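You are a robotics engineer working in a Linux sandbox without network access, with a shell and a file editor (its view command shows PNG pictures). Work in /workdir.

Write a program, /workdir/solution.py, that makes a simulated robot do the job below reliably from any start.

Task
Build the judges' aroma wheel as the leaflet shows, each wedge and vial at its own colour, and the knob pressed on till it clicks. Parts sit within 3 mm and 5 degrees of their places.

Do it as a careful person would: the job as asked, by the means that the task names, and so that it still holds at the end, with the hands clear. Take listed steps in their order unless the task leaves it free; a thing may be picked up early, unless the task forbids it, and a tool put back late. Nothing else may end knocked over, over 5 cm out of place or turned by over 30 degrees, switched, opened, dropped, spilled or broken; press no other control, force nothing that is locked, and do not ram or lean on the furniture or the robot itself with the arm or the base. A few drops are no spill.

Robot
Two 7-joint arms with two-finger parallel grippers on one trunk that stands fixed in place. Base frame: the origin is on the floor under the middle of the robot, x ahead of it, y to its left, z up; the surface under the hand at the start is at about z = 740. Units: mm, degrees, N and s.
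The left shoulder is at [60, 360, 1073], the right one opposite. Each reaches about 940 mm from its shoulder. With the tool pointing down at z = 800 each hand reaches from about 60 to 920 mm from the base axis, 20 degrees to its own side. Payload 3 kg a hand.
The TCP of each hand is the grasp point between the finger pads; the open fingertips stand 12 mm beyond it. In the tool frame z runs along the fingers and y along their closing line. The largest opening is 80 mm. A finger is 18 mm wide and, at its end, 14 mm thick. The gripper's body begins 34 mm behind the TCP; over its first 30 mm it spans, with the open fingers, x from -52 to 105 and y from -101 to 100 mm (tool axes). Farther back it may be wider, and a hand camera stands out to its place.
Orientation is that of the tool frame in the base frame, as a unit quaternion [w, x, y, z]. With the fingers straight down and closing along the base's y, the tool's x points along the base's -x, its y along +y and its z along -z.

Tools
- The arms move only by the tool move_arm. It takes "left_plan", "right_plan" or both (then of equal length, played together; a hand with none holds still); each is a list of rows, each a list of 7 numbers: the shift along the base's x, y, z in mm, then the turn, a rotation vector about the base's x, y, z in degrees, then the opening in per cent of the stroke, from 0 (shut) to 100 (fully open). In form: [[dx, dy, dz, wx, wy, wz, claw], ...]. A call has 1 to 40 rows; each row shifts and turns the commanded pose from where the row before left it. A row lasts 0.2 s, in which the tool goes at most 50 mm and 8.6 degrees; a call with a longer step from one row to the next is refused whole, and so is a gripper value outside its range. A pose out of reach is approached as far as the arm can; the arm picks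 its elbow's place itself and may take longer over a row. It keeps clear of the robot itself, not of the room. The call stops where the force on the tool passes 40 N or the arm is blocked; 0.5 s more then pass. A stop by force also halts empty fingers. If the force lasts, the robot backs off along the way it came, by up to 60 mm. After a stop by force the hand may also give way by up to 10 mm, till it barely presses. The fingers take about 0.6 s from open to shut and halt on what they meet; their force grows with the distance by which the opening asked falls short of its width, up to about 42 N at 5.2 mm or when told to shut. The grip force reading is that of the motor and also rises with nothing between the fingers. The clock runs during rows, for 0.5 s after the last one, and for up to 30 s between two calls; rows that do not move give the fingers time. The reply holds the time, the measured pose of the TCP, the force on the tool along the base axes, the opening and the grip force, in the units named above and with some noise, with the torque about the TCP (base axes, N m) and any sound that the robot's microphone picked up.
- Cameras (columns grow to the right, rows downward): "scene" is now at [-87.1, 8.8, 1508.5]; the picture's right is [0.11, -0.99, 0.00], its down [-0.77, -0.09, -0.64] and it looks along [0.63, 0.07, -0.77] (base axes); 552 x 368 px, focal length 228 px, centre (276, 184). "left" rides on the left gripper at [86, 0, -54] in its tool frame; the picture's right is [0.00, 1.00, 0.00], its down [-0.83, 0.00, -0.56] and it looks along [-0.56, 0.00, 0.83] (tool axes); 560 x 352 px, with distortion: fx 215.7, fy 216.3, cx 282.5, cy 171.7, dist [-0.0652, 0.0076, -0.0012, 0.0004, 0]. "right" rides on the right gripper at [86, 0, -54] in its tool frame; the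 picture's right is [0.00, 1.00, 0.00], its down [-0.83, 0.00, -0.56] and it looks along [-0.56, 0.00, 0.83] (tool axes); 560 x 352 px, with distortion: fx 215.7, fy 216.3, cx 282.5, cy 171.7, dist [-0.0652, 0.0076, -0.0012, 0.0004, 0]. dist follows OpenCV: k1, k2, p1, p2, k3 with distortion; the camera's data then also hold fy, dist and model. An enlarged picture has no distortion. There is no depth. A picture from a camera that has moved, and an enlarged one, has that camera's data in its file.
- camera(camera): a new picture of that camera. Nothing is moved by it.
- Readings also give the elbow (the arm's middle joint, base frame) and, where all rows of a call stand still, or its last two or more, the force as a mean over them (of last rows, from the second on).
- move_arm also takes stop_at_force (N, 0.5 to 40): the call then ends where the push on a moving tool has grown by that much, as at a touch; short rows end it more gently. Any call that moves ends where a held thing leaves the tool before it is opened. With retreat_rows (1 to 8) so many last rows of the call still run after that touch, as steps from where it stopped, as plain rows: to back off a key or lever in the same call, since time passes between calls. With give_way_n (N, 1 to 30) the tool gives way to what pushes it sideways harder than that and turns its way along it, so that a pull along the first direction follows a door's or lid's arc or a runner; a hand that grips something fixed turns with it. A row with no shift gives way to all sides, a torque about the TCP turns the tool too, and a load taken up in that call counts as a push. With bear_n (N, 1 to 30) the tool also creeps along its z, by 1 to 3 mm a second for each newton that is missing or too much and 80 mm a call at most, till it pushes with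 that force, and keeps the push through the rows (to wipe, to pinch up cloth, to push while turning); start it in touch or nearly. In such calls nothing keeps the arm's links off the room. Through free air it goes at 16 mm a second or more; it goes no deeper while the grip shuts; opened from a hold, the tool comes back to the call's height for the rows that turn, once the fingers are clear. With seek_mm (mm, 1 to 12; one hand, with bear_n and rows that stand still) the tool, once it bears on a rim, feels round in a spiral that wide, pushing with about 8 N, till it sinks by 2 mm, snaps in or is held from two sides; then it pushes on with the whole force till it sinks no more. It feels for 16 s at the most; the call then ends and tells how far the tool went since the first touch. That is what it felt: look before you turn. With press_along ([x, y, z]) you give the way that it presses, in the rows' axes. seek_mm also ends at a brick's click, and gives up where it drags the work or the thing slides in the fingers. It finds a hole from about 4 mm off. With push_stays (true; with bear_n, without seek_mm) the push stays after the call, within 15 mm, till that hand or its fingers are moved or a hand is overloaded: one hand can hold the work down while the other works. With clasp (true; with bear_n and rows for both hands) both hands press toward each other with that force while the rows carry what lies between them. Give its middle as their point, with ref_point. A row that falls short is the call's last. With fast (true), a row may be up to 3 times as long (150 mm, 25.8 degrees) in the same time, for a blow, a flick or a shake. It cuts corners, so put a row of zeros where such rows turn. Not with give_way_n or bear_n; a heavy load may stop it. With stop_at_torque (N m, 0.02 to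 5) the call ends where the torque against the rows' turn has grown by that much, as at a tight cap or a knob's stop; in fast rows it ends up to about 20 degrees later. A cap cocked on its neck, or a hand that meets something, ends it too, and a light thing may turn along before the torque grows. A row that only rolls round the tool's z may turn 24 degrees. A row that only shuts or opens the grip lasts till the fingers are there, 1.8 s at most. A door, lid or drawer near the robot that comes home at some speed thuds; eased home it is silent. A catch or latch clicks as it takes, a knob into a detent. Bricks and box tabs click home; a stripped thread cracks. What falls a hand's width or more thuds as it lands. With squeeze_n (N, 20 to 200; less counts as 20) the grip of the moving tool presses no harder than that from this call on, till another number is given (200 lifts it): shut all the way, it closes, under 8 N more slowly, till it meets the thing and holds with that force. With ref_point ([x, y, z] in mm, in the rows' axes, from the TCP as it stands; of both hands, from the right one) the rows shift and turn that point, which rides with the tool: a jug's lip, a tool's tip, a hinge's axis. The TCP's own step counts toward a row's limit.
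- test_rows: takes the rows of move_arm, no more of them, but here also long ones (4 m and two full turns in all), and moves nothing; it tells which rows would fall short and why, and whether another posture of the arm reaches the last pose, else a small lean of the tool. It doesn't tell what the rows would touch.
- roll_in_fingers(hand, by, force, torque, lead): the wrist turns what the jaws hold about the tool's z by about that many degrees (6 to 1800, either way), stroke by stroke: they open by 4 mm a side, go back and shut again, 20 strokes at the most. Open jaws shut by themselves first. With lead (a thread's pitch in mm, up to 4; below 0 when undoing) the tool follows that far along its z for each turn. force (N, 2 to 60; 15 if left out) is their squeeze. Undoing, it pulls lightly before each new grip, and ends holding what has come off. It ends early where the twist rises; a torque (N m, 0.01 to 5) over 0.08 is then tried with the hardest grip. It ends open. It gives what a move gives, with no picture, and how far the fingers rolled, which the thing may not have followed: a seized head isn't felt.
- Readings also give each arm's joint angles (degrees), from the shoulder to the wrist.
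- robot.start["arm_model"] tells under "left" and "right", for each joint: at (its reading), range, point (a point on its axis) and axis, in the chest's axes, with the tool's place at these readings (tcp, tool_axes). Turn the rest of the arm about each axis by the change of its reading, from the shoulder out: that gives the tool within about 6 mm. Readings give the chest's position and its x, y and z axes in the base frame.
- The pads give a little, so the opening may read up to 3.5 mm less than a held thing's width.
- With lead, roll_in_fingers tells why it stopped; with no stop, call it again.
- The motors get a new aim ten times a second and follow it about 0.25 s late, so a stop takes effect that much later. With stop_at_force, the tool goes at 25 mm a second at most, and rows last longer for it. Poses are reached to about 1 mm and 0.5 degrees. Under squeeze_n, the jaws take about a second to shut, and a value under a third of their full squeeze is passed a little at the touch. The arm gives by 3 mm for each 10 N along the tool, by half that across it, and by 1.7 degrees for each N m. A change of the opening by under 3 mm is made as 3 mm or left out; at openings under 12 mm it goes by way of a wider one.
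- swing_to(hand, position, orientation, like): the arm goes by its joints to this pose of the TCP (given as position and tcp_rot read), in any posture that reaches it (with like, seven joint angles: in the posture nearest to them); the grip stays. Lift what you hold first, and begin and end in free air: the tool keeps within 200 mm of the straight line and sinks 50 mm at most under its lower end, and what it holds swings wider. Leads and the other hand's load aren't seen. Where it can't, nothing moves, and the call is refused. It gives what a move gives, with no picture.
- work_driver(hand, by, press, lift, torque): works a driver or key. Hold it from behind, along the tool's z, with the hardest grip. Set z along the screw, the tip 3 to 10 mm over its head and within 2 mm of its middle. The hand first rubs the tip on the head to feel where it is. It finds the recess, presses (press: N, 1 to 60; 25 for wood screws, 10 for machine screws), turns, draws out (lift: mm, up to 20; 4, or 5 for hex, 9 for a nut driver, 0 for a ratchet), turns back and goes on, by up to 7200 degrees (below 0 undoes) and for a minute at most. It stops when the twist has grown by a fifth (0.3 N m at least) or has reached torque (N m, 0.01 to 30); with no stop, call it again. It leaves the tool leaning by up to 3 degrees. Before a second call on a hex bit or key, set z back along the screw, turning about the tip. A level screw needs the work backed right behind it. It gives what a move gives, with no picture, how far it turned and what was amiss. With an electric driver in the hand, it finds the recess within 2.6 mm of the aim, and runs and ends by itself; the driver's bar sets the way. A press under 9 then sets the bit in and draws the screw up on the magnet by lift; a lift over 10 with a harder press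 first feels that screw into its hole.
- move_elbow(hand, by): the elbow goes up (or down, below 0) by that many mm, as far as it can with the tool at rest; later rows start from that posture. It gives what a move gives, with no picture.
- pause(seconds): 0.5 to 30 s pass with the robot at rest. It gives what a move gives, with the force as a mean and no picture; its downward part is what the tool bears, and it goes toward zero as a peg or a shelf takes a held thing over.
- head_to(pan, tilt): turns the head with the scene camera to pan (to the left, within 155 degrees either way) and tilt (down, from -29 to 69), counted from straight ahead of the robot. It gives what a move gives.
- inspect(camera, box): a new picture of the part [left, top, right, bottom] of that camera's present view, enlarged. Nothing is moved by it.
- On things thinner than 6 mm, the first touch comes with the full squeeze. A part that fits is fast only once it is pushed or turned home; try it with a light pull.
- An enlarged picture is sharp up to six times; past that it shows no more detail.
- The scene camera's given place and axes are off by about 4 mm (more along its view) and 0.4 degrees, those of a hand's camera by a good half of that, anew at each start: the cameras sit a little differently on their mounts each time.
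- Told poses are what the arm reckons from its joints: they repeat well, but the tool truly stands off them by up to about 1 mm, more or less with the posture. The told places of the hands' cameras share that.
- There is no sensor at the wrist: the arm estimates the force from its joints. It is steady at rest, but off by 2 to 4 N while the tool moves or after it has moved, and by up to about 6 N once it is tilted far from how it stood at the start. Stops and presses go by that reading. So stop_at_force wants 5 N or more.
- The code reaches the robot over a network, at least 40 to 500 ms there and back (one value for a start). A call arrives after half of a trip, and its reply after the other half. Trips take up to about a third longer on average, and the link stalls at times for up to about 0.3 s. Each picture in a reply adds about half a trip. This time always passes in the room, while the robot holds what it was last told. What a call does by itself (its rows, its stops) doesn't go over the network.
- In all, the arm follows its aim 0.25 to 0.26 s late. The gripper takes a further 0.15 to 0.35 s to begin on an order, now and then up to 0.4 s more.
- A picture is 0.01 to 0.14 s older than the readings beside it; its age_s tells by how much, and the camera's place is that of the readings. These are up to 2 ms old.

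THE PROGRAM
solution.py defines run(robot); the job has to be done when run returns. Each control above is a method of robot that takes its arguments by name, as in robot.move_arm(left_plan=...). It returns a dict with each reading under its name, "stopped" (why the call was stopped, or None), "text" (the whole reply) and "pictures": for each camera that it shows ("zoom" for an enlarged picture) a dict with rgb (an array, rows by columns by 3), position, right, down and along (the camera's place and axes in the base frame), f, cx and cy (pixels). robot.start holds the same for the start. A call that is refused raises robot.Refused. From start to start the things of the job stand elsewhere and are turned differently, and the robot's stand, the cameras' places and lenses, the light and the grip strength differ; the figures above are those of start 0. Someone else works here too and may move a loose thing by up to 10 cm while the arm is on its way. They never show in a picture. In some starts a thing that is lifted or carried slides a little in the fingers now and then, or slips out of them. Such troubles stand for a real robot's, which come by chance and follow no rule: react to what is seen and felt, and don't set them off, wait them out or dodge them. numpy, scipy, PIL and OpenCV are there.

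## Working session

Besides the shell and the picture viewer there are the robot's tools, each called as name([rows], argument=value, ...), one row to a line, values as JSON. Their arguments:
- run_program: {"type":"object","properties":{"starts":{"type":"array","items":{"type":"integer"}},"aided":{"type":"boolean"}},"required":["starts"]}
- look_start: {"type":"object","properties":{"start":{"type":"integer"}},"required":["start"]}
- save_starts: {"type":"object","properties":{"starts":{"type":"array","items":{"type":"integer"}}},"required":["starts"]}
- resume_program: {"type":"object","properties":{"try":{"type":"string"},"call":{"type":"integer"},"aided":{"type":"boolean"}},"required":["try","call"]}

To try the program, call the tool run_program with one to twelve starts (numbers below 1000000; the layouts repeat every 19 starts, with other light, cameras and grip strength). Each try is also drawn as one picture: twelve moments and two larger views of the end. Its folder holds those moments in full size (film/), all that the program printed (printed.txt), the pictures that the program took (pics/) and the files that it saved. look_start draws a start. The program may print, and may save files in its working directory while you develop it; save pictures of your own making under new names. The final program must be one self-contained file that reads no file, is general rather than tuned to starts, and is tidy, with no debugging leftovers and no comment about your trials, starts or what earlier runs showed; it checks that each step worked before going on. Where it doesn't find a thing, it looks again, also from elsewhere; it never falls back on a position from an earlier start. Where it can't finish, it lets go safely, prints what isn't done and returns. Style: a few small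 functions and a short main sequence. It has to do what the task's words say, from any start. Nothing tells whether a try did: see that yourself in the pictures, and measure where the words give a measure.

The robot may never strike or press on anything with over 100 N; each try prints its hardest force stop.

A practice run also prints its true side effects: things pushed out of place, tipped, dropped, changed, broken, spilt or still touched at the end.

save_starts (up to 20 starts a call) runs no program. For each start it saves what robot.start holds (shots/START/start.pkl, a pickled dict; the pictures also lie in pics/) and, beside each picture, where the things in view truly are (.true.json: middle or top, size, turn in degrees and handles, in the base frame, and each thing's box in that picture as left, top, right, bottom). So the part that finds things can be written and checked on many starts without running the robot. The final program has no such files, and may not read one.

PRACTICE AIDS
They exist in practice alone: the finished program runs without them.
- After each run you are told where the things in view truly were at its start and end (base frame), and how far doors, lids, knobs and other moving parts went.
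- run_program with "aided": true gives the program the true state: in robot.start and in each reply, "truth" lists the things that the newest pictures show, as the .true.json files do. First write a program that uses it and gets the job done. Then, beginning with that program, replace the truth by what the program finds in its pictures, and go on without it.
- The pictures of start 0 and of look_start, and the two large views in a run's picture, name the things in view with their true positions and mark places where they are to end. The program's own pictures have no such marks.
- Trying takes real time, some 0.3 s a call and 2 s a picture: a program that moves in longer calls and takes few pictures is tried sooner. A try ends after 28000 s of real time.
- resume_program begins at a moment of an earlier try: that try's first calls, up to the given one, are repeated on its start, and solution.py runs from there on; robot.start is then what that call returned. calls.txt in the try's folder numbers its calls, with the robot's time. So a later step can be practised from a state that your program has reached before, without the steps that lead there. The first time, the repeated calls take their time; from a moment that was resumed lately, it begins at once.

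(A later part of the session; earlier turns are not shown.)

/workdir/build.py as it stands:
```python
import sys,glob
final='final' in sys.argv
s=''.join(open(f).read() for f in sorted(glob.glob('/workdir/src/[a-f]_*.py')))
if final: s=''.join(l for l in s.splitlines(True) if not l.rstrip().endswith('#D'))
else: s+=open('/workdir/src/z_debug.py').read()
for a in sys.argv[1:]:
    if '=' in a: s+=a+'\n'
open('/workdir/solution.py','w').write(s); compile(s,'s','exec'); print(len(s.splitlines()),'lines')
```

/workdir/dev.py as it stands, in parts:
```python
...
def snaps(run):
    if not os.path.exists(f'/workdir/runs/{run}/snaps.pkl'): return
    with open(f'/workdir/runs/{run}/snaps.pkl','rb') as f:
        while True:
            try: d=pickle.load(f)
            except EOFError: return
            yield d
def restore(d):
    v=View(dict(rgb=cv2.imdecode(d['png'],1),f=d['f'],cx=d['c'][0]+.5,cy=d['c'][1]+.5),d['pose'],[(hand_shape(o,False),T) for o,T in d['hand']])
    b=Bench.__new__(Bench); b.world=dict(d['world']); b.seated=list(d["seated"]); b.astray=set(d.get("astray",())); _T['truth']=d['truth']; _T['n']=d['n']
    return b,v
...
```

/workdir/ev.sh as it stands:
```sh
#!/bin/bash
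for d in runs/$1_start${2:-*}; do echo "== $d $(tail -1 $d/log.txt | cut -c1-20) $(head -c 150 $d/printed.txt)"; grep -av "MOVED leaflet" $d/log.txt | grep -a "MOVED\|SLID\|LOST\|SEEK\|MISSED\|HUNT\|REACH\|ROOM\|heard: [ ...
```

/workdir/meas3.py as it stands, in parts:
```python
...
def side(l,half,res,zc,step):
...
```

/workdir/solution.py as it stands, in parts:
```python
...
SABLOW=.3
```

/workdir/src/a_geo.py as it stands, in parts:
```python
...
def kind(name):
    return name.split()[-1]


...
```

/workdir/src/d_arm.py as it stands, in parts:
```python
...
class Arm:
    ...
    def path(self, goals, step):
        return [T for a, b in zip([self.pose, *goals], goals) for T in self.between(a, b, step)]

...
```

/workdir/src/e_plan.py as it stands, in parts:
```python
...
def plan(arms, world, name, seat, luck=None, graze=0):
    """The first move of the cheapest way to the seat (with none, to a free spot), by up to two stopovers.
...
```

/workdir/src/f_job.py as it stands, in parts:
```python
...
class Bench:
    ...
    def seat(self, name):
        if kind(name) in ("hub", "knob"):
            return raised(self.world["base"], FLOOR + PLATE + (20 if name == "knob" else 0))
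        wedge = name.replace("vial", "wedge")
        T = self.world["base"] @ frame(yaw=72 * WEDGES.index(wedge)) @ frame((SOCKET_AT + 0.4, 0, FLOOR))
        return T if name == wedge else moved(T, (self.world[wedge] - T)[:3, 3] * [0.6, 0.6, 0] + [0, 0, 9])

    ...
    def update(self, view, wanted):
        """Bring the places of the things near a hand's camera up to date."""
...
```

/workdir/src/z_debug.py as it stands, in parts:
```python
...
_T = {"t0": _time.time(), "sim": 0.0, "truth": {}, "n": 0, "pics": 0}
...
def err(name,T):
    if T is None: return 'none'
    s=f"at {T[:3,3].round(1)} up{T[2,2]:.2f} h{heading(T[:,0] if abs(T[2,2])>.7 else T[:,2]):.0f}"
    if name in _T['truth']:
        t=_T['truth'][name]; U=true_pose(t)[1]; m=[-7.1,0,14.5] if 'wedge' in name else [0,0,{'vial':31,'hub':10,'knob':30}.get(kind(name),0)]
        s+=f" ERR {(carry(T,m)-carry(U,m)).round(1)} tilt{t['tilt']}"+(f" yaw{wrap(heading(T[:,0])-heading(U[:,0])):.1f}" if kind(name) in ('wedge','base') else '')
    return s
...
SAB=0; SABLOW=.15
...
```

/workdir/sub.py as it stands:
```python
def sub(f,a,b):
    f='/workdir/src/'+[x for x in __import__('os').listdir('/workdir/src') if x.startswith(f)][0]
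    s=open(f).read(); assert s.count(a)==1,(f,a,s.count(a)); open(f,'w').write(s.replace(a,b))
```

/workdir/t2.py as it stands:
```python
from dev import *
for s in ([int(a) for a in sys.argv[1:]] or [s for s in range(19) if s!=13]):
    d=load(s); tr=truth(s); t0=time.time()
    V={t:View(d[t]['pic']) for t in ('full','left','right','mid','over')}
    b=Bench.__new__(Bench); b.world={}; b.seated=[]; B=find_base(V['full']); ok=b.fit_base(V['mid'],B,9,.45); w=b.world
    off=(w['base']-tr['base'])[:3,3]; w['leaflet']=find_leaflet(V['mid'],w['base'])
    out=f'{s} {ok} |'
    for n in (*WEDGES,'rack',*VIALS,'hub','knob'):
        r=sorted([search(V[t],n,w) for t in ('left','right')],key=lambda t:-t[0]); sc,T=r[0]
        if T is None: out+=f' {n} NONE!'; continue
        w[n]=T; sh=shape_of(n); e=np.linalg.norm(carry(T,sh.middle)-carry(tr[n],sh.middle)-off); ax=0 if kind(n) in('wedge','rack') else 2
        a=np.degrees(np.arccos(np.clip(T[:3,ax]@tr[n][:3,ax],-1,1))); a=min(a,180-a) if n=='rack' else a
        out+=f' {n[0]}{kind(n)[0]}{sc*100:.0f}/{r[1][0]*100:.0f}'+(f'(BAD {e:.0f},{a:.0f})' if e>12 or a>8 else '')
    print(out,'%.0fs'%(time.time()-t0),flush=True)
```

```bash
cd /workdir && cat > t29.py <<'E'
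# planner regression over update snaps
from dev import *
sys.modules['dev'].note=lambda *a:None
class R:
    start={s+k:v for s in('left','right') for k,v in {'_tcp_rot':[0,0,1,0],'_position':[500,0,1000],'_opening':80,'_joint angles':[0]*7}.items()}
arms=[Arm(R,'right'),Arm(R,'left')]
for r in sorted(os.path.basename(p) for p in glob.glob('runs/'+sys.argv[1])):
    out=[]
    for d in snaps(r):
        if d['tag']!='update': continue
        name=d['args'][0]
        if len(sys.argv)>2 and not any(o in name for o in sys.argv[2:]): continue
        b,v=restore(d); b.update(v,name)
        if name not in b.world: out.append(f"{d['n']} {name} gone"); continue
        m=plan(arms,b.world,name,b.seat(name))
        if m is None: out.append(f"{d['n']} {name} NOPLAN {err(name,b.world[name])}")
        elif name=='knob': out.append(f"{d['n']} k up{b.world[name][2,2]:.1f} {m.arm.side[0]} {'F' if m.final else 's'}")
    print(r,*out,sep=' | ',flush=True)
E
(time python t29.py '017_*' knob hub; python t29.py '016_*' knob) 2>&1 | cut -c1-600 &
(time python t2.py) > /tmp/o2 2>&1; wait; cat /tmp/o2 | cut -c1-300
```

```text
017_start19 | 107 k up0.0 r s | 121 k up1.0 r F
017_start20 | 109 k up0.0 r s | 123 k up1.0 r F
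017_start22 | 106 k up0.0 r s | 120 k up1.0 r F
017_start26 | 120 k up0.0 r s | 134 k up1.0 r F
017_start28 | 109 k up0.0 r s | 123 k up0.0 r s | 137 k up1.0 r F
017_start29 | 120 k up0.0 r s | 134 k up0.0 r s | 148 k up1.0 r F
017_start31 | 117 k up0.0 r s | 132 k up0.0 l s | 146 k up1.0 l F
017_start32 | 143 k up0.0 r s | 157 k up1.0 r F
017_start33 | 116 k up0.0 r s | 131 k up0.0 r s | 145 k up1.0 l F
017_start34 | 106 k up0.0 r s | 120 k up1.0 r F
017_start35 | 124 k up0.0 r s | 138 k up0.0 r s | 152 k up1.0 r F
017_start36 | 117 k up0.0 r s | 132 k up1.0 r F

real	0m50.004s
user	0m53.758s
sys	0m0.220s
016_start11 | 122 k up0.0 r s | 135 k up0.0 r s | 151 k up1.0 r F | 156 k up1.0 r F
016_start2 | 108 k up0.0 r s | 122 k up0.0 r s | 136 k up1.0 r F
016_start4 | 109 k up0.0 r s | 123 k up0.0 r s | 137 k up1.0 r F
016_start5 | 106 k up0.0 r s | 119 k up0.0 r s | 133 k up1.0 r F
016_start6 | 168 k up0.0 r s | 182 k up0.0 r s | 196 k up1.0 r F
016_start7 | 155 k up0.0 r s | 169 k up1.0 r F
016_start8 | 106 k up0.0 r s | 120 k up1.0 r F
016_start9
[0 0s 1r] base [96.74 96.92 96.74 97.1  96.56 97.1 ] 0.97 at [617.7  -4.8 740.1] up1.00 h180
0 True | pw52/4 rw49/0 yw60/7 gw44/3 bw59/4 rr66/4 bv44/11 gv45/13 yv46/7 rv45/0 pv44/8 hh43/5 kk41/11 12s
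[0 0s 13r] base [99.09 99.09 99.09 99.09 99.09 99.09] 0.99 at [710.6 -53.1 740. ] up1.00 h-180
1 True | pw50/6 rw54/0 yw54/14 gw59/7 bw46/5 rr54/6 bv42/6 gv38/13 yv47/11 rv51/1 pv43/6 hh49/4 kk40/12 11s
[0 0s 25r] base [98.91 98.91 98.91 98.91 98.91 76.86] 0.99 at [ 668.6 -104.9  740. ] up1.00 h-180
2 True | pw60/3 rw52/0 yw61/5 gw63/5 bw58/7 rr70/4 bv47/15 gv48/8 yv45/9 rv53/0 pv51/11 hh55/5 kk46/11 11s
[0 0s 35r] base [78.08 78.8  78.26 79.17 54.74 55.01] 0.79 at [612.9 -59.7 740.1] up1.00 h180
3 True | pw62/4 rw54/0 yw60/5 gw63/6 bw55/4 rr70/1 bv48/16 gv48/14 yv44/15 rv49/6 pv46/6 hh46/4 kk39/9 15s
[0 0s 50r] base [99.54 99.54 99.54 99.54 99.54 99.54] 1.00 at [ 613.4 -145.   740. ] up1.00 h180
4 True | pw56/5 rw49/0 yw61/6 gw54/5 bw56/4 rr57/0 bv45/6 gv41/7 yv44/13 rv46/0 pv37/10 hh47/10 kk41/21 16s
[0 0s 66r] base [98.55 98.55 98.55 98.55 77.99 78.61] 0.99 at [ 619.7 -149.1  740.1] up1.00 h-180
5 True | pw56/8 rw52/0 yw61/5 gw61/3 bw54/7 rr54/0 bv45/7 gv47/12 yv48/13 rv48/12 pv38/17 hh46/2 kk50/11 14s
[0 0s 80r] base [99.46 99.46 99.46 99.46 99.46 78.15] 0.99 at [ 760.5 -100.6  740. ] up1.00 h-180
6 True | pw53/6 rw43/0 yw54/12 gw59/9 bw53/4 rr70/9 bv45/13 gv55/8 yv51/13 rv40/0 pv50/7 hh47/5 kk30/13 12s
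[0 0s 92r] base [99.09 99.09 99.09 99.09 99.09 99.09] 0.99 at [698.9   6.  739.9] up1.00 h-180
7 True | pw52/4 rw51/0 yw60/6 gw38/8 bw48/8 rr57/4 bv36/11 gv40/11 yv48/15 rv40/8 pv46/16 hh39/3 kk38/11 14s
[0 0s 106r] base [96.56 96.56 96.56 73.75 96.56 74.89] 0.97 at [ 607.  -114.2  740.1] up1.00 h180
8 True | pw51/2 rw54/4 yw55/5 gw57/2 bw59/1 rr62/3 bv44/7 gv44/11 yv49/15 rv44/18 pv38/9 hh50/1 kk43/9 14s
[0 0s 119r] base [59.42 56.7  57.07 56.88 49.24 56.16] 0.59 at [604.1  48.2 740. ] up1.00 h-180
9 True | pw38/2 rw37/0 yw48/5 gw47/6 bw43/2 rr56/4 bv48/8 gv53/15 yv47/16 rv37/0 pv44/10 hh53/1 kk41/10 13s
[0 0s 132r] base [98.91 98.91 98.91 98.91 98.91 98.91] 0.99 at [ 655.3 -104.   739.9] up1.00 h180
10 True | pw47/4 rw36/0 yw55/5 gw43/2 bw46/5 rr68/4 bv42/7 gv45/6 yv46/13 rv48/0 pv42/17 hh42/2 kk44/9 15s
[0 0s 147r] base [87.46 86.92 87.28 87.1  51.56 53.73] 0.87 at [647.8 -49.2 739.9] up1.00 h180
11 True | pw51/4 rw42/0 yw55/7 gw53/4 bw41/5 rr61/3 bv30/5 gv52/10 yv55/14 rv44/0 pv52/10 hh51/1 kk42/10 13s
[0 0s 159r] base [99.82 99.82 99.82 99.82 99.82 77.77] 1.00 at [657.8 -40.5 739.9] up1.00 h-180
12 True | pw65/8 rw50/0 yw59/4 gw65/7 bw59/8 rr48/1 bv47/5 gv42/10 yv51/15 rv48/0 pv40/15 hh54/8 kk44/15 14s
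[0 0s 173r] base [99.28 99.28 76.76 99.28 75.27 99.28] 0.99 at [ 617.5 -101.6  740. ] up1.00 h180
14 True | pw67/2 rw53/0 yw60/4 gw64/4 bw58/3 rr59/1 bv43/7 gv40/7 yv43/15 rv34/0 pv49/8 hh55/3 kk52/14 13s
[0 0s 186r] base [99.46 99.46 99.46 99.46 78.15 78.09] 0.99 at [606.3 -41.8 740. ] up1.00 h180
15 True | pw61/3 rw52/0 yw62/7 gw64/4 bw61/8 rr61/1 bv36/6 gv45/15 yv46/8 rv49/0 pv47/16 hh46/8 kk43/11 14s
[0 0s 200r] base [99.64 99.64 99.64 99.64 99.64 99.64] 1.00 at [ 655.3 -113.   740. ] up1.00 h-180
16 True | pw57/3 rw49/0 yw58/5 gw59/3 bw60/3 rr67/6 bv47/8 gv45/8 yv50/13 rv42/0 pv48/9 hh51/5 kk48/12 13s
[0 0s 214r] base [65.32 65.5  65.68 65.04 65.13 51.07] 0.66 at [ 676.5 -154.8  740. ] up1.00 h180
17 True | pw53/3 rw48/0 yw56/7 gw54/5 bw56/6 rr59/2 bv47/4 gv46/10 yv48/10 rv39/0 pv45/11 hh50/6 kk27/15 15s
[0 0s 229r] base [99.28 99.28 76.83 99.28 75.99 99.28] 0.99 at [708.1 -51.7 740. ] up1.00 h180
18 True | pw67/3 rw57/3 yw59/5 gw68/6 bw61/4 rr67/4 bv55/6 gv42/5 yv49/17 rv48/47 pv49/13 hh51/5 kk62/12 15s

real	4m2.669s
user	3m55.124s
sys	0m0.482s
```

```bash
cd /workdir && python build.py LIMIT=130
```

```text
1051 lines
```

run_program(starts=[45,46,47,48,49,50,51,52,53,54], aided=true)

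```text
start 45: the program ran to its end; ended at 425 s after 219 calls; force stops 0; side effects: none; picture: runs/019_start45/film.png
truly, at the start (base frame, mm): purple wedge middle [784.0, 394.0, 754.0], turned 79.0 degrees; purple aroma vial middle [537.0, -230.0, 771.0], turned -35.0 degrees; red wedge middle [863.0, -290.0, 754.0], turned -175.0 degrees; red aroma vial middle [673.0, -196.0, 776.0], turned -69.0 degrees; yellow wedge middle [505.0, 166.0, 754.0], turned -148.0 degrees; yellow aroma vial middle [554.0, -329.0, 771.0], turned 84.0 degrees; green wedge middle [423.0, 332.0, 754.0], turned 39.0 degrees; green aroma vial middle [710.0, -293.0, 776.0], turned -69.0 degrees; brown wedge middle [700.0, 243.0, 754.0], turned 27.0 degrees; brown aroma vial middle [691.0, -244.0, 776.0], turned -69.0 degrees; brass hub middle [600.0, -230.0, 750.0], turned 89.0 degrees; centre knob middle [556.0, -505.0, 754.0], turned -102.0 degrees; aroma wheel base middle [710.0, 0.0, 769.0], turned -90.0 degrees; vial rack middle [710.0, -293.0, 751.0], turned -69.0 degrees
truly, at the end (base frame, mm): purple wedge middle [653.0, 0.0, 768.0], turned -90.0 degrees; purple aroma vial middle [646.0, 0.0, 794.0], turned 61.0 degrees; red wedge middle [693.0, -54.0, 768.0], turned -18.0 degrees; red aroma vial middle [691.0, -61.0, 794.0], turned -27.0 degrees; yellow wedge middle [756.0, -33.0, 768.0], turned 53.0 degrees; yellow aroma vial middle [762.0, -37.0, 794.0], turned 53.0 degrees; green wedge middle [756.0, 33.0, 768.0], turned 127.0 degrees; green aroma vial middle [762.0, 38.0, 794.0], turned -101.0 degrees; brown wedge middle [693.0, 54.0, 768.0], turned -162.0 degrees; brown aroma vial middle [691.0, 61.0, 794.0], turned -81.0 degrees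; brass hub middle [711.0, 0.0, 773.0], turned 131.0 degrees; centre knob middle [710.0, 0.0, 813.0], turned -110.0 degrees
The aroma wheel is built.

start 46: the program ran to its end; ended at 453 s after 234 calls; force stops 0; side effects: none; picture: runs/019_start46/film.png
truly, at the start (base frame, mm): purple wedge middle [752.0, 251.0, 754.0], turned -93.0 degrees; purple aroma vial middle [437.0, -414.0, 771.0], turned -107.0 degrees; red wedge middle [696.0, -371.0, 754.0], turned -5.0 degrees; red aroma vial middle [466.0, -126.0, 771.0], turned -63.0 degrees; yellow wedge middle [593.0, 130.0, 754.0], turned -16.0 degrees; yellow aroma vial middle [597.0, -439.0, 771.0], turned 131.0 degrees; green wedge middle [578.0, 297.0, 754.0], turned 90.0 degrees; green aroma vial middle [385.0, -377.0, 771.0], turned 117.0 degrees; brown wedge middle [728.0, 102.0, 754.0], turned 89.0 degrees; brown aroma vial middle [361.0, -231.0, 771.0], turned 2.0 degrees; brass hub middle [754.0, -508.0, 750.0], turned 21.0 degrees; centre knob middle [594.0, -585.0, 754.0], turned 160.0 degrees; vial rack middle [561.0, -376.0, 751.0], turned -90.0 degrees; aroma wheel base middle [610.0, -100.0, 769.0], turned -90.0 degrees; leaflet middle [939.0, -106.0, 873.0], turned -97.0 degrees; espresso cup middle [1010.0, 210.0, 768.0], turned 30.0 degrees
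truly, at the end (base frame, mm): purple wedge middle [554.0, -100.0, 768.0], turned -90.0 degrees; purple aroma vial middle [547.0, -100.0, 794.0], turned 50.0 degrees; red wedge middle [593.0, -154.0, 768.0], turned -18.0 degrees; red aroma vial middle [591.0, -161.0, 794.0], turned -141.0 degrees; yellow wedge middle [655.0, -133.0, 768.0], turned 54.0 degrees; yellow aroma vial middle [661.0, -138.0, 794.0], turned 47.0 degrees; green wedge middle [657.0, -67.0, 768.0], turned 126.0 degrees; green aroma vial middle [662.0, -63.0, 794.0], turned -177.0 degrees; brown wedge middle [593.0, -47.0, 768.0], turned -162.0 degrees; brown aroma vial middle [591.0, -41.0, 794.0], turned -11.0 degrees; brass hub middle [611.0, -100.0, 773.0], turned 75.0 degrees; centre knob middle [610.0, -100.0, 813.0], turned -106.0 degrees; vial rack middle [561.0, -376.0, 751.0], turned -90.0 degrees
The aroma wheel is built.

start 47: the program ran to its end; ended at 457 s after 234 calls; force stops 0; side effects: none; picture: runs/019_start47/film.png
truly, at the start (base frame, mm): purple wedge middle [646.0, 470.0, 754.0], turned 33.0 degrees; purple aroma vial middle [639.0, -308.0, 771.0], turned 21.0 degrees; red wedge middle [714.0, -199.0, 754.0], turned -92.0 degrees; red aroma vial middle [507.0, -112.0, 771.0], turned -152.0 degrees; yellow wedge middle [428.0, 231.0, 754.0], turned 9.0 degrees; yellow aroma vial middle [585.0, -276.0, 771.0], turned 52.0 degrees; green wedge middle [416.0, 417.0, 754.0], turned -8.0 degrees; green aroma vial middle [590.0, -172.0, 771.0], turned 153.0 degrees; brown wedge middle [668.0, 297.0, 754.0], turned -120.0 degrees; brown aroma vial middle [379.0, -96.0, 771.0], turned -49.0 degrees; brass hub middle [446.0, -319.0,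 750.0], turned 175.0 degrees; centre knob middle [810.0, -310.0, 754.0], turned 151.0 degrees; aroma wheel base middle [610.0, 50.0, 769.0], turned -90.0 degrees; vial rack middle [545.0, -240.0, 751.0], turned -90.0 degrees
truly, at the end (base frame, mm): purple wedge middle [554.0, 50.0, 768.0], turned -90.0 degrees; purple aroma vial middle [547.0, 50.0, 794.0], turned 170.0 degrees; red wedge middle [593.0, -3.0, 768.0], turned -18.0 degrees; red aroma vial middle [591.0, -11.0, 794.0], turned 159.0 degrees; yellow wedge middle [656.0, 17.0, 768.0], turned 53.0 degrees; yellow aroma vial middle [662.0, 13.0, 794.0], turned -8.0 degrees; green wedge middle [655.0, 83.0, 768.0], turned 126.0 degrees; green aroma vial middle [662.0, 88.0, 794.0], turned 119.0 degrees; brown wedge middle [593.0, 104.0, 768.0], turned -162.0 degrees; brown aroma vial middle [591.0, 111.0, 794.0], turned -10.0 degrees; brass hub middle [611.0, 51.0, 773.0], turned -123.0 degrees; centre knob middle [610.0, 50.0, 813.0], turned -143.0 degrees
The aroma wheel is built.

start 48: the program ran to its end; ended at 499 s after 227 calls; force stops 0; side effects: none; picture: runs/019_start48/film.png
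truly, at the start (base frame, mm): purple wedge middle [768.0, 296.0, 754.0], turned 78.0 degrees; purple aroma vial middle [491.0, -466.0, 771.0], turned 152.0 degrees; red wedge middle [742.0, -327.0, 754.0], turned -126.0 degrees; red aroma vial middle [426.0, -273.0, 771.0], turned -57.0 degrees; yellow wedge middle [581.0, 133.0, 754.0], turned -134.0 degrees; yellow aroma vial middle [463.0, -545.0, 771.0], turned 148.0 degrees; green wedge middle [619.0, 353.0, 754.0], turned 162.0 degrees; green aroma vial middle [400.0, -350.0, 771.0], turned 138.0 degrees; brown wedge middle [780.0, 100.0, 754.0], turned 178.0 degrees; brown aroma vial middle [641.0, -322.0, 771.0], turned 53.0 degrees; brass hub middle [723.0, -474.0, 750.0], turned -56.0 degrees; centre knob middle [735.0, -568.0, 754.0], turned -167.0 degrees; vial rack middle [595.0, -390.0, 751.0], turned -90.0 degrees; aroma wheel base middle [660.0, -100.0, 769.0], turned -90.0 degrees
truly, at the end (base frame, mm): purple wedge middle [604.0, -100.0, 768.0], turned -90.0 degrees; purple aroma vial middle [596.0, -100.0, 794.0], turned -100.0 degrees; red wedge middle [643.0, -153.0, 768.0], turned -18.0 degrees; red aroma vial middle [641.0, -160.0, 794.0], turned -15.0 degrees; yellow wedge middle [706.0, -133.0, 768.0], turned 54.0 degrees; yellow aroma vial middle [711.0, -137.0, 794.0], turned 72.0 degrees; green wedge middle [707.0, -67.0, 768.0], turned 125.0 degrees; green aroma vial middle [713.0, -63.0, 794.0], turned 167.0 degrees; brown wedge middle [643.0, -47.0, 768.0], turned -162.0 degrees; brown aroma vial middle [641.0, -40.0, 794.0], turned 61.0 degrees; brass hub middle [660.0, -100.0, 773.0], turned 5.0 degrees; centre knob middle [660.0, -100.0, 813.0], turned -121.0 degrees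; vial rack middle [595.0, -390.0, 751.0], turned -90.0 degrees
The aroma wheel is built.

start 49: the program ran to its end; ended at 571 s after 282 calls; force stops 0; side effects: none; picture: runs/019_start49/film.png
truly, at the start (base frame, mm): purple wedge middle [817.0, 388.0, 754.0], turned -10.0 degrees; purple aroma vial middle [774.0, -349.0, 771.0], turned 36.0 degrees; red wedge middle [776.0, -249.0, 754.0], turned -92.0 degrees; red aroma vial middle [479.0, -215.0, 771.0], turned -115.0 degrees; yellow wedge middle [582.0, 193.0, 754.0], turned 1.0 degrees; yellow aroma vial middle [675.0, -543.0, 771.0], turned -44.0 degrees; green wedge middle [545.0, 350.0, 754.0], turned 33.0 degrees; green aroma vial middle [426.0, -241.0, 771.0], turned 135.0 degrees; brown wedge middle [727.0, 251.0, 754.0], turned -86.0 degrees; brown aroma vial middle [527.0, -218.0, 771.0], turned 41.0 degrees; brass hub middle [806.0, -518.0, 750.0], turned 70.0 degrees; centre knob middle [800.0, -438.0, 754.0], turned -161.0 degrees; vial rack middle [595.0, -340.0, 751.0], turned -90.0 degrees; aroma wheel base middle [660.0, -50.0, 769.0], turned -90.0 degrees
truly, at the end (base frame, mm): purple wedge middle [603.0, -51.0, 768.0], turned -90.0 degrees; purple aroma vial middle [596.0, -50.0, 794.0], turned -13.0 degrees; red wedge middle [642.0, -103.0, 768.0], turned -18.0 degrees; red aroma vial middle [640.0, -110.0, 794.0], turned -159.0 degrees; yellow wedge middle [705.0, -83.0, 768.0], turned 54.0 degrees; yellow aroma vial middle [711.0, -87.0, 794.0], turned -111.0 degrees; green wedge middle [707.0, -17.0, 768.0], turned 125.0 degrees; green aroma vial middle [713.0, -13.0, 794.0], turned 112.0 degrees; brown wedge middle [643.0, 3.0, 768.0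], turned -162.0 degrees; brown aroma vial middle [640.0, 10.0, 794.0], turned 100.0 degrees; brass hub middle [660.0, -51.0, 773.0], turned -171.0 degrees; centre knob middle [660.0, -50.0, 813.0], turned -109.0 degrees
The aroma wheel is built.

start 50: the program ran to its end; ended at 453 s after 227 calls; force stops 0; side effects: none; picture: runs/019_start50/film.png
truly, at the start (base frame, mm): purple wedge middle [725.0, 311.0, 754.0], turned 85.0 degrees; purple aroma vial middle [595.0, -392.0, 776.0], turned -90.0 degrees; red wedge middle [727.0, -264.0, 754.0], turned 39.0 degrees; red aroma vial middle [454.0, -145.0, 771.0], turned -84.0 degrees; yellow wedge middle [596.0, 194.0, 754.0], turned -116.0 degrees; yellow aroma vial middle [663.0, -560.0, 771.0], turned 64.0 degrees; green wedge middle [579.0, 387.0, 754.0], turned -6.0 degrees; green aroma vial middle [595.0, -340.0, 776.0], turned -90.0 degrees; brown wedge middle [766.0, 160.0, 754.0], turned -65.0 degrees; brown aroma vial middle [517.0, -298.0, 771.0], turned 88.0 degrees; brass hub middle [406.0, -339.0, 750.0], turned 112.0 degrees; centre knob middle [687.0, -418.0, 754.0], turned -13.0 degrees; vial rack middle [595.0, -340.0, 751.0], turned -90.0 degrees; aroma wheel base middle [660.0, -50.0, 769.0], turned -90.0 degrees
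truly, at the end (base frame, mm): purple wedge middle [604.0, -50.0, 768.0], turned -90.0 degrees; purple aroma vial middle [596.0, -50.0, 794.0], turned 70.0 degrees; red wedge middle [643.0, -104.0, 768.0], turned -18.0 degrees; red aroma vial middle [640.0, -111.0, 794.0], turned -103.0 degrees; yellow wedge middle [707.0, -84.0, 768.0], turned 54.0 degrees; yellow aroma vial middle [712.0, -87.0, 794.0], turned -13.0 degrees; green wedge middle [706.0, -17.0, 768.0], turned 126.0 degrees; green aroma vial middle [711.0, -13.0, 794.0], turned -123.0 degrees; brown wedge middle [643.0, 3.0, 768.0], turned -162.0 degrees; brown aroma vial middle [641.0, 10.0, 794.0], turned 146.0 degrees; brass hub middle [660.0, -51.0, 773.0], turned 150.0 degrees; centre knob middle [660.0, -50.0, 813.0], turned 112.0 degrees
The aroma wheel is built.

start 51: the program ran to its end; ended at 420 s after 204 calls; force stops 0; side effects: none; picture: runs/019_start51/film.png
truly, at the start (base frame, mm): purple wedge middle [788.0, 430.0, 754.0], turned -51.0 degrees; purple aroma vial middle [467.0, -298.0, 771.0], turned -96.0 degrees; red wedge middle [808.0, -178.0, 754.0], turned 178.0 degrees; red aroma vial middle [656.0, -110.0, 771.0], turned -82.0 degrees; yellow wedge middle [605.0, 285.0, 754.0], turned -115.0 degrees; yellow aroma vial middle [736.0, -280.0, 771.0], turned 17.0 degrees; green wedge middle [507.0, 495.0, 754.0], turned 56.0 degrees; green aroma vial middle [661.0, -246.0, 771.0], turned -135.0 degrees; brown wedge middle [790.0, 283.0, 754.0], turned 172.0 degrees; brown aroma vial middle [656.0, -189.0, 771.0], turned 33.0 degrees; brass hub middle [789.0, -400.0, 750.0], turned 147.0 degrees; centre knob middle [617.0, -430.0, 754.0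], turned 84.0 degrees; vial rack middle [595.0, -240.0, 751.0], turned -90.0 degrees; aroma wheel base middle [660.0, 50.0, 769.0], turned -90.0 degrees; leaflet middle [1021.0, 31.0, 873.0], turned -86.0 degrees
truly, at the end (base frame, mm): purple wedge middle [604.0, 50.0, 768.0], turned -90.0 degrees; purple aroma vial middle [596.0, 50.0, 794.0], turned 3.0 degrees; red wedge middle [642.0, -4.0, 768.0], turned -18.0 degrees; red aroma vial middle [640.0, -10.0, 794.0], turned -19.0 degrees; yellow wedge middle [706.0, 16.0, 768.0], turned 54.0 degrees; yellow aroma vial middle [712.0, 13.0, 794.0], turned -48.0 degrees; green wedge middle [706.0, 83.0, 768.0], turned 126.0 degrees; green aroma vial middle [712.0, 88.0, 794.0], turned -127.0 degrees; brown wedge middle [643.0, 103.0, 768.0], turned -162.0 degrees; brown aroma vial middle [641.0, 111.0, 794.0], turned 42.0 degrees; brass hub middle [660.0, 50.0, 773.0], turned -134.0 degrees; centre knob middle [660.0, 50.0, 813.0], turned -100.0 degrees
The aroma wheel is built.

start 52: the program ran to its end; ended at 405 s after 217 calls; force stops 0; side effects: none; picture: runs/019_start52/film.png
truly, at the start (base frame, mm): purple wedge middle [651.0, 344.0, 754.0], turned 120.0 degrees; purple aroma vial middle [396.0, -377.0, 771.0], turned 30.0 degrees; red wedge middle [726.0, -368.0, 754.0], turned -7.0 degrees; red aroma vial middle [503.0, -314.0, 771.0], turned -150.0 degrees; yellow wedge middle [506.0, 126.0, 754.0], turned 79.0 degrees; yellow aroma vial middle [679.0, -482.0, 771.0], turned -130.0 degrees; green wedge middle [494.0, 346.0, 754.0], turned 56.0 degrees; green aroma vial middle [635.0, -451.0, 771.0], turned 91.0 degrees; brown wedge middle [666.0, 126.0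, 754.0], turned -171.0 degrees; brown aroma vial middle [618.0, -355.0, 771.0], turned -135.0 degrees; brass hub middle [396.0, -290.0, 750.0], turned -10.0 degrees; centre knob middle [674.0, -561.0, 754.0], turned 141.0 degrees; vial rack middle [545.0, -390.0, 751.0], turned -90.0 degrees; aroma wheel base middle [610.0, -100.0, 769.0], turned -90.0 degrees; leaflet middle [926.0, -222.0, 873.0], turned -85.0 degrees
truly, at the end (base frame, mm): purple wedge middle [553.0, -100.0, 768.0], turned -90.0 degrees; purple aroma vial middle [546.0, -100.0, 794.0], turned 179.0 degrees; red wedge middle [593.0, -154.0, 768.0], turned -18.0 degrees; red aroma vial middle [591.0, -161.0, 794.0], turned -101.0 degrees; yellow wedge middle [655.0, -133.0, 768.0], turned 54.0 degrees; yellow aroma vial middle [661.0, -137.0, 794.0], turned 155.0 degrees; green wedge middle [656.0, -67.0, 768.0], turned 126.0 degrees; green aroma vial middle [662.0, -63.0, 794.0], turned 22.0 degrees; brown wedge middle [592.0, -46.0, 768.0], turned -162.0 degrees; brown aroma vial middle [590.0, -40.0, 794.0], turned -97.0 degrees; brass hub middle [610.0, -100.0, 773.0], turned -44.0 degrees; centre knob middle [610.0, -100.0, 813.0], turned -135.0 degrees; vial rack middle [545.0, -390.0, 751.0], turned -90.0 degrees
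The aroma wheel is built.

start 53: the program ran to its end; ended at 405 s after 208 calls; force stops 0; side effects: none; picture: runs/019_start53/film.png
truly, at the start (base frame, mm): purple wedge middle [806.0, 363.0, 754.0], turned -103.0 degrees; purple aroma vial middle [345.0, -317.0, 771.0], turned 127.0 degrees; red wedge middle [702.0, -277.0, 754.0], turned 142.0 degrees; red aroma vial middle [461.0, -126.0, 771.0], turned -2.0 degrees; yellow wedge middle [549.0, 163.0, 754.0], turned -86.0 degrees; yellow aroma vial middle [458.0, -462.0, 771.0], turned -156.0 degrees; green wedge middle [586.0, 365.0, 754.0], turned 21.0 degrees; green aroma vial middle [467.0, -205.0, 771.0], turned -172.0 degrees; brown wedge middle [682.0, 148.0, 754.0], turned 111.0 degrees; brown aroma vial middle [569.0, -282.0, 776.0], turned -91.0 degrees; brass hub middle [792.0, -403.0, 750.0], turned -164.0 degrees; centre knob middle [595.0, -552.0, 754.0], turned 74.0 degrees; aroma wheel base middle [610.0, -50.0, 769.0], turned -90.0 degrees; vial rack middle [568.0, -334.0, 751.0], turned -91.0 degrees
truly, at the end (base frame, mm): purple wedge middle [554.0, -50.0, 768.0], turned -90.0 degrees; purple aroma vial middle [547.0, -50.0, 794.0], turned 55.0 degrees; red wedge middle [593.0, -104.0, 768.0], turned -18.0 degrees; red aroma vial middle [590.0, -110.0, 794.0], turned -40.0 degrees; yellow wedge middle [656.0, -84.0, 768.0], turned 55.0 degrees; yellow aroma vial middle [662.0, -87.0, 794.0], turned 136.0 degrees; green wedge middle [655.0, -17.0, 768.0], turned 126.0 degrees; green aroma vial middle [661.0, -13.0, 794.0], turned 153.0 degrees; brown wedge middle [593.0, 3.0, 768.0], turned -162.0 degrees; brown aroma vial middle [590.0, 9.0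, 794.0], turned -80.0 degrees; brass hub middle [610.0, -50.0, 773.0], turned -113.0 degrees; centre knob middle [610.0, -50.0, 813.0], turned -111.0 degrees
The aroma wheel is built.

start 54: the program ran to its end; ended at 421 s after 221 calls; force stops 0; side effects: none; picture: runs/019_start54/film.png
truly, at the start (base frame, mm): purple wedge middle [667.0, 343.0, 754.0], turned -84.0 degrees; purple aroma vial middle [639.0, -339.0, 771.0], turned -4.0 degrees; red wedge middle [752.0, -367.0, 754.0], turned -31.0 degrees; red aroma vial middle [453.0, -216.0, 771.0], turned 57.0 degrees; yellow wedge middle [573.0, 80.0, 754.0], turned -4.0 degrees; yellow aroma vial middle [666.0, -507.0, 771.0], turned 86.0 degrees; green wedge middle [456.0, 223.0, 754.0], turned -171.0 degrees; green aroma vial middle [608.0, -429.0, 771.0], turned -105.0 degrees; brown wedge middle [744.0, 126.0, 754.0], turned -114.0 degrees; brown aroma vial middle [541.0, -337.0, 771.0], turned 47.0 degrees; brass hub middle [522.0, -608.0, 750.0], turned 53.0 degrees; centre knob middle [820.0, -519.0, 754.0], turned -175.0 degrees; aroma wheel base middle [660.0, -100.0, 769.0], turned -90.0 degrees; vial rack middle [459.0, -364.0, 751.0], turned -90.0 degrees
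truly, at the end (base frame, mm): purple wedge middle [604.0, -100.0, 768.0], turned -90.0 degrees; purple aroma vial middle [596.0, -100.0, 794.0], turned 105.0 degrees; red wedge middle [642.0, -153.0, 768.0], turned -18.0 degrees; red aroma vial middle [641.0, -160.0, 794.0], turned 99.0 degrees; yellow wedge middle [706.0, -133.0, 768.0], turned 54.0 degrees; yellow aroma vial middle [712.0, -137.0, 794.0], turned 15.0 degrees; green wedge middle [706.0, -66.0, 768.0], turned 125.0 degrees; green aroma vial middle [712.0, -62.0, 794.0], turned -129.0 degrees; brown wedge middle [643.0, -47.0, 768.0], turned -162.0 degrees; brown aroma vial middle [640.0, -40.0, 794.0], turned 57.0 degrees; brass hub middle [660.0, -100.0, 773.0], turned 121.0 degrees; centre knob middle [660.0, -100.0, 813.0], turned -121.0 degrees; vial rack middle [459.0, -364.0, 751.0], turned -90.0 degrees
The aroma wheel is built.
```

```bash
cd /workdir; ls runs/019_start45; cat runs/019_start45/printed.txt | head; N=14 W=200 ./ev.sh 019; df -h /workdir | tail -1; du -sh runs
```

```text
calls.txt
film
film.png
log.txt
pics
printed.txt
snaps.pkl
solution.py
The aroma wheel is built.
== runs/019_start45 [219 425s 416r] end The aroma wheel is built.
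[52 107s 123r] SLID [74.  79.9 77.5 79.1 50.7 41.9 62.3 38.7 43.9 27.8] [-0.3 -0.  -0.1 -0.4  0.   3.9] at [761.7 -37.  807.1] up1.00 h-40 ERR [0.2 0.2 0.7] tilt0 yaw1.0
[68 140s 150r] SLID [37.4 37.2 47.8 33.8 53.6 51.4 54.6 50.1 43.7 50.1] [ 1.8 -0.2  2.8  0.4  1.2  2.1] at [761.5  37.9 803.7] up1.00 h34 ERR [-0.3  1.8  1.2] tilt0 yaw2.8
[71 158s 171r] SEEK gap green wedge [-0.3  2.1 -0.2]
[82 176s 186r] MISSED brown wedge
[87 181s 191r] MOVED brown wedge [700.0, 243.0, 754.0] 0 -> [656.0, 206.0, 754.0] 0
[156 311s 306r] SLID [76.6 85.5 88.5 87.2 72.9 78.2 65.6 70.5 74.1 65.8] [-2.1  0.1 -0.1 -0.1 -0.1 -0.4] at [691.2  62.7 829.1] up1.00 h-12 ERR [ 0.1 -0.4  0.1] tilt0
== runs/019_start46 [234 453s 436r] end The aroma wheel is built.
[67 130s 137r] SLID [61.8 75.5 75.4 75.2 63.3 64.2 57.2 47.2 42.  40.2] [ 0.5 -0.2 -0.3  0.2  0.2  4.8] at [660.8 -62.6 807. ] up1.00 h31 ERR [-0.1  0.7  0.6] tilt0 yaw-0.2
[81 156s 160r] SLID [77.6 79.7 78.6 79.5 37.6 39.2 39.8 38.6 30.4 36.7] [-0.8  0.  -0.   0.1  0.2 -3.1] at [592.1 -40.3 806.7] up1.00 h111 ERR [0.7 0.1 0.2] tilt0 yaw-0.1
[96 182s 177r]   move right 14 {} [ 753.4 -507.4  832.8] F[0.7, -1.1, 2.4] o0.0 J[-20, 45, 10, 88, -10, 48, -9] stopped in row 3 (right hand): the held thing left the tool; the commanded pose is now t
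[96 182s 177r] LOST hub
[99 186s 179r] HUNT hub
[146 283s 287r] SEEK gap knob [-1.4  0.7 -0.7]
== runs/019_start47 [234 457s 459r] end The aroma wheel is built.
[105 202s 236r] PUSH gap hub [ 0.4 -0.1 -2.8]
[147 284s 298r] SLID [96.1 96.3 96.3 97.  95.6 95.6 39.3 40.8 48.3 38.3] [-0.9  0.3  0.2  0.5  1.3 -1. ] at [610.   51.1 845.3] up1.00 h51 ERR [ 0.5 -1.3  0.3] tilt1
== runs/019_start48 [227 498s 488r] end The aroma wheel is built.
[103 233s 254r] PUSH gap hub [ 1.4  0.6 -1.5]
== runs/019_start49 [282 571s 568r] end The aroma wheel is built.
[50 101s 144r]   move right 13 {} [646.8  46.6 838.8] F[-0.2, -0.5, 0.2] o0.0 J[21, 47, 17, 86, -16, 50, -94] stopped in row 7 (right hand): the held thing left the tool; the commanded pose is now the
[50 101s 144r] LOST yellow wedge
[54 105s 149r] HUNT yellow wedge
[68 141s 193r]   move right 11 {} [621.7 100.7 837.8] F[0.1, -0.4, 0.0] o0.0 J[25, 50, 19, 82, -18, 52, -82] stopped in row 4 (right hand): the held thing left the tool; the commanded pose is now the 
[68 141s 193r] LOST yellow wedge
[71 145s 195r] HUNT yellow wedge
[142 293s 329r] ROOM knob
[165 340s 366r] SLID [72.6 79.3 49.  37.5 65.7 26.9 66.8 28.6 12.7 65.8] [ 0.4 -0.4 -1.   0.1 -1.8  1.9] at [404.1 -75.  812. ] up0.06 h118 ERR [-1.1  0.4 -0.2] tilt87
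[199 409s 423r] PUSH gap knob [ 1.  -0.8 -0.8]
== runs/019_start50 [227 453s 449r] end The aroma wheel is built.
== runs/019_start51 [204 420s 383r] end The aroma wheel is built.
[54 125s 126r] SEEK gap yellow wedge [ 1.2 -1.   0.1]
== runs/019_start52 [217 405s 409r] end The aroma wheel is built.
== runs/019_start53 [208 405s 426r] end The aroma wheel is built.
== runs/019_start54 [221 421s 416r] end The aroma wheel is built.
[20 40s 72r] SLID [50.2 76.5 61.3 61.2 65.5 40.3 74.7 34.2 39.5 34.8] [ 0.1  0.3  2.6 -0.8 -0.3  4.1] at [ 584.2 -100.7  803.5] up1.00 h175 ERR [ 0.1 -0.3  0.1] tilt0 yaw0.2
[140 273s 270r] PUSH gap knob [ 0.5  0.4 -0. ]
[187 354s 349r] SLID [67.2 64.3 63.3 59.2 82.2 75.5 79.7 82.7 80.3 76.7] [ 0.4 -0.1  7.9 -0.6  0.3  0.3] at [ 712.3 -136.2  820.8] up1.00 h-77 ERR [ 0.3 -0.6  0.8] tilt1
/dev/vda        252G  3.3G   78G   4% /
1.7G	runs
```

```bash
cd /workdir && python - <<'E'
from sub import sub
sub('z',"_T['rng'].random()<SAB:","_T['rng'].random()<(SAB if kind(_T['held']) in SABK else 0):")
sub('z',"SAB=0; SABLOW=.15","SAB=0; SABLOW=.15; SABHIGH=1; SABK=('wedge','hub','knob','vial')")
sub('z',"uniform(SABLOW,1)","uniform(SABLOW,SABHIGH)")
E
python build.py LIMIT=130 SAB=0.5 SABLOW=.12 SABHIGH=.9 "SABK=('vial','knob')"; rm -rf runs/00* runs/01[0-4]*/pics
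```

```text
1055 lines
```

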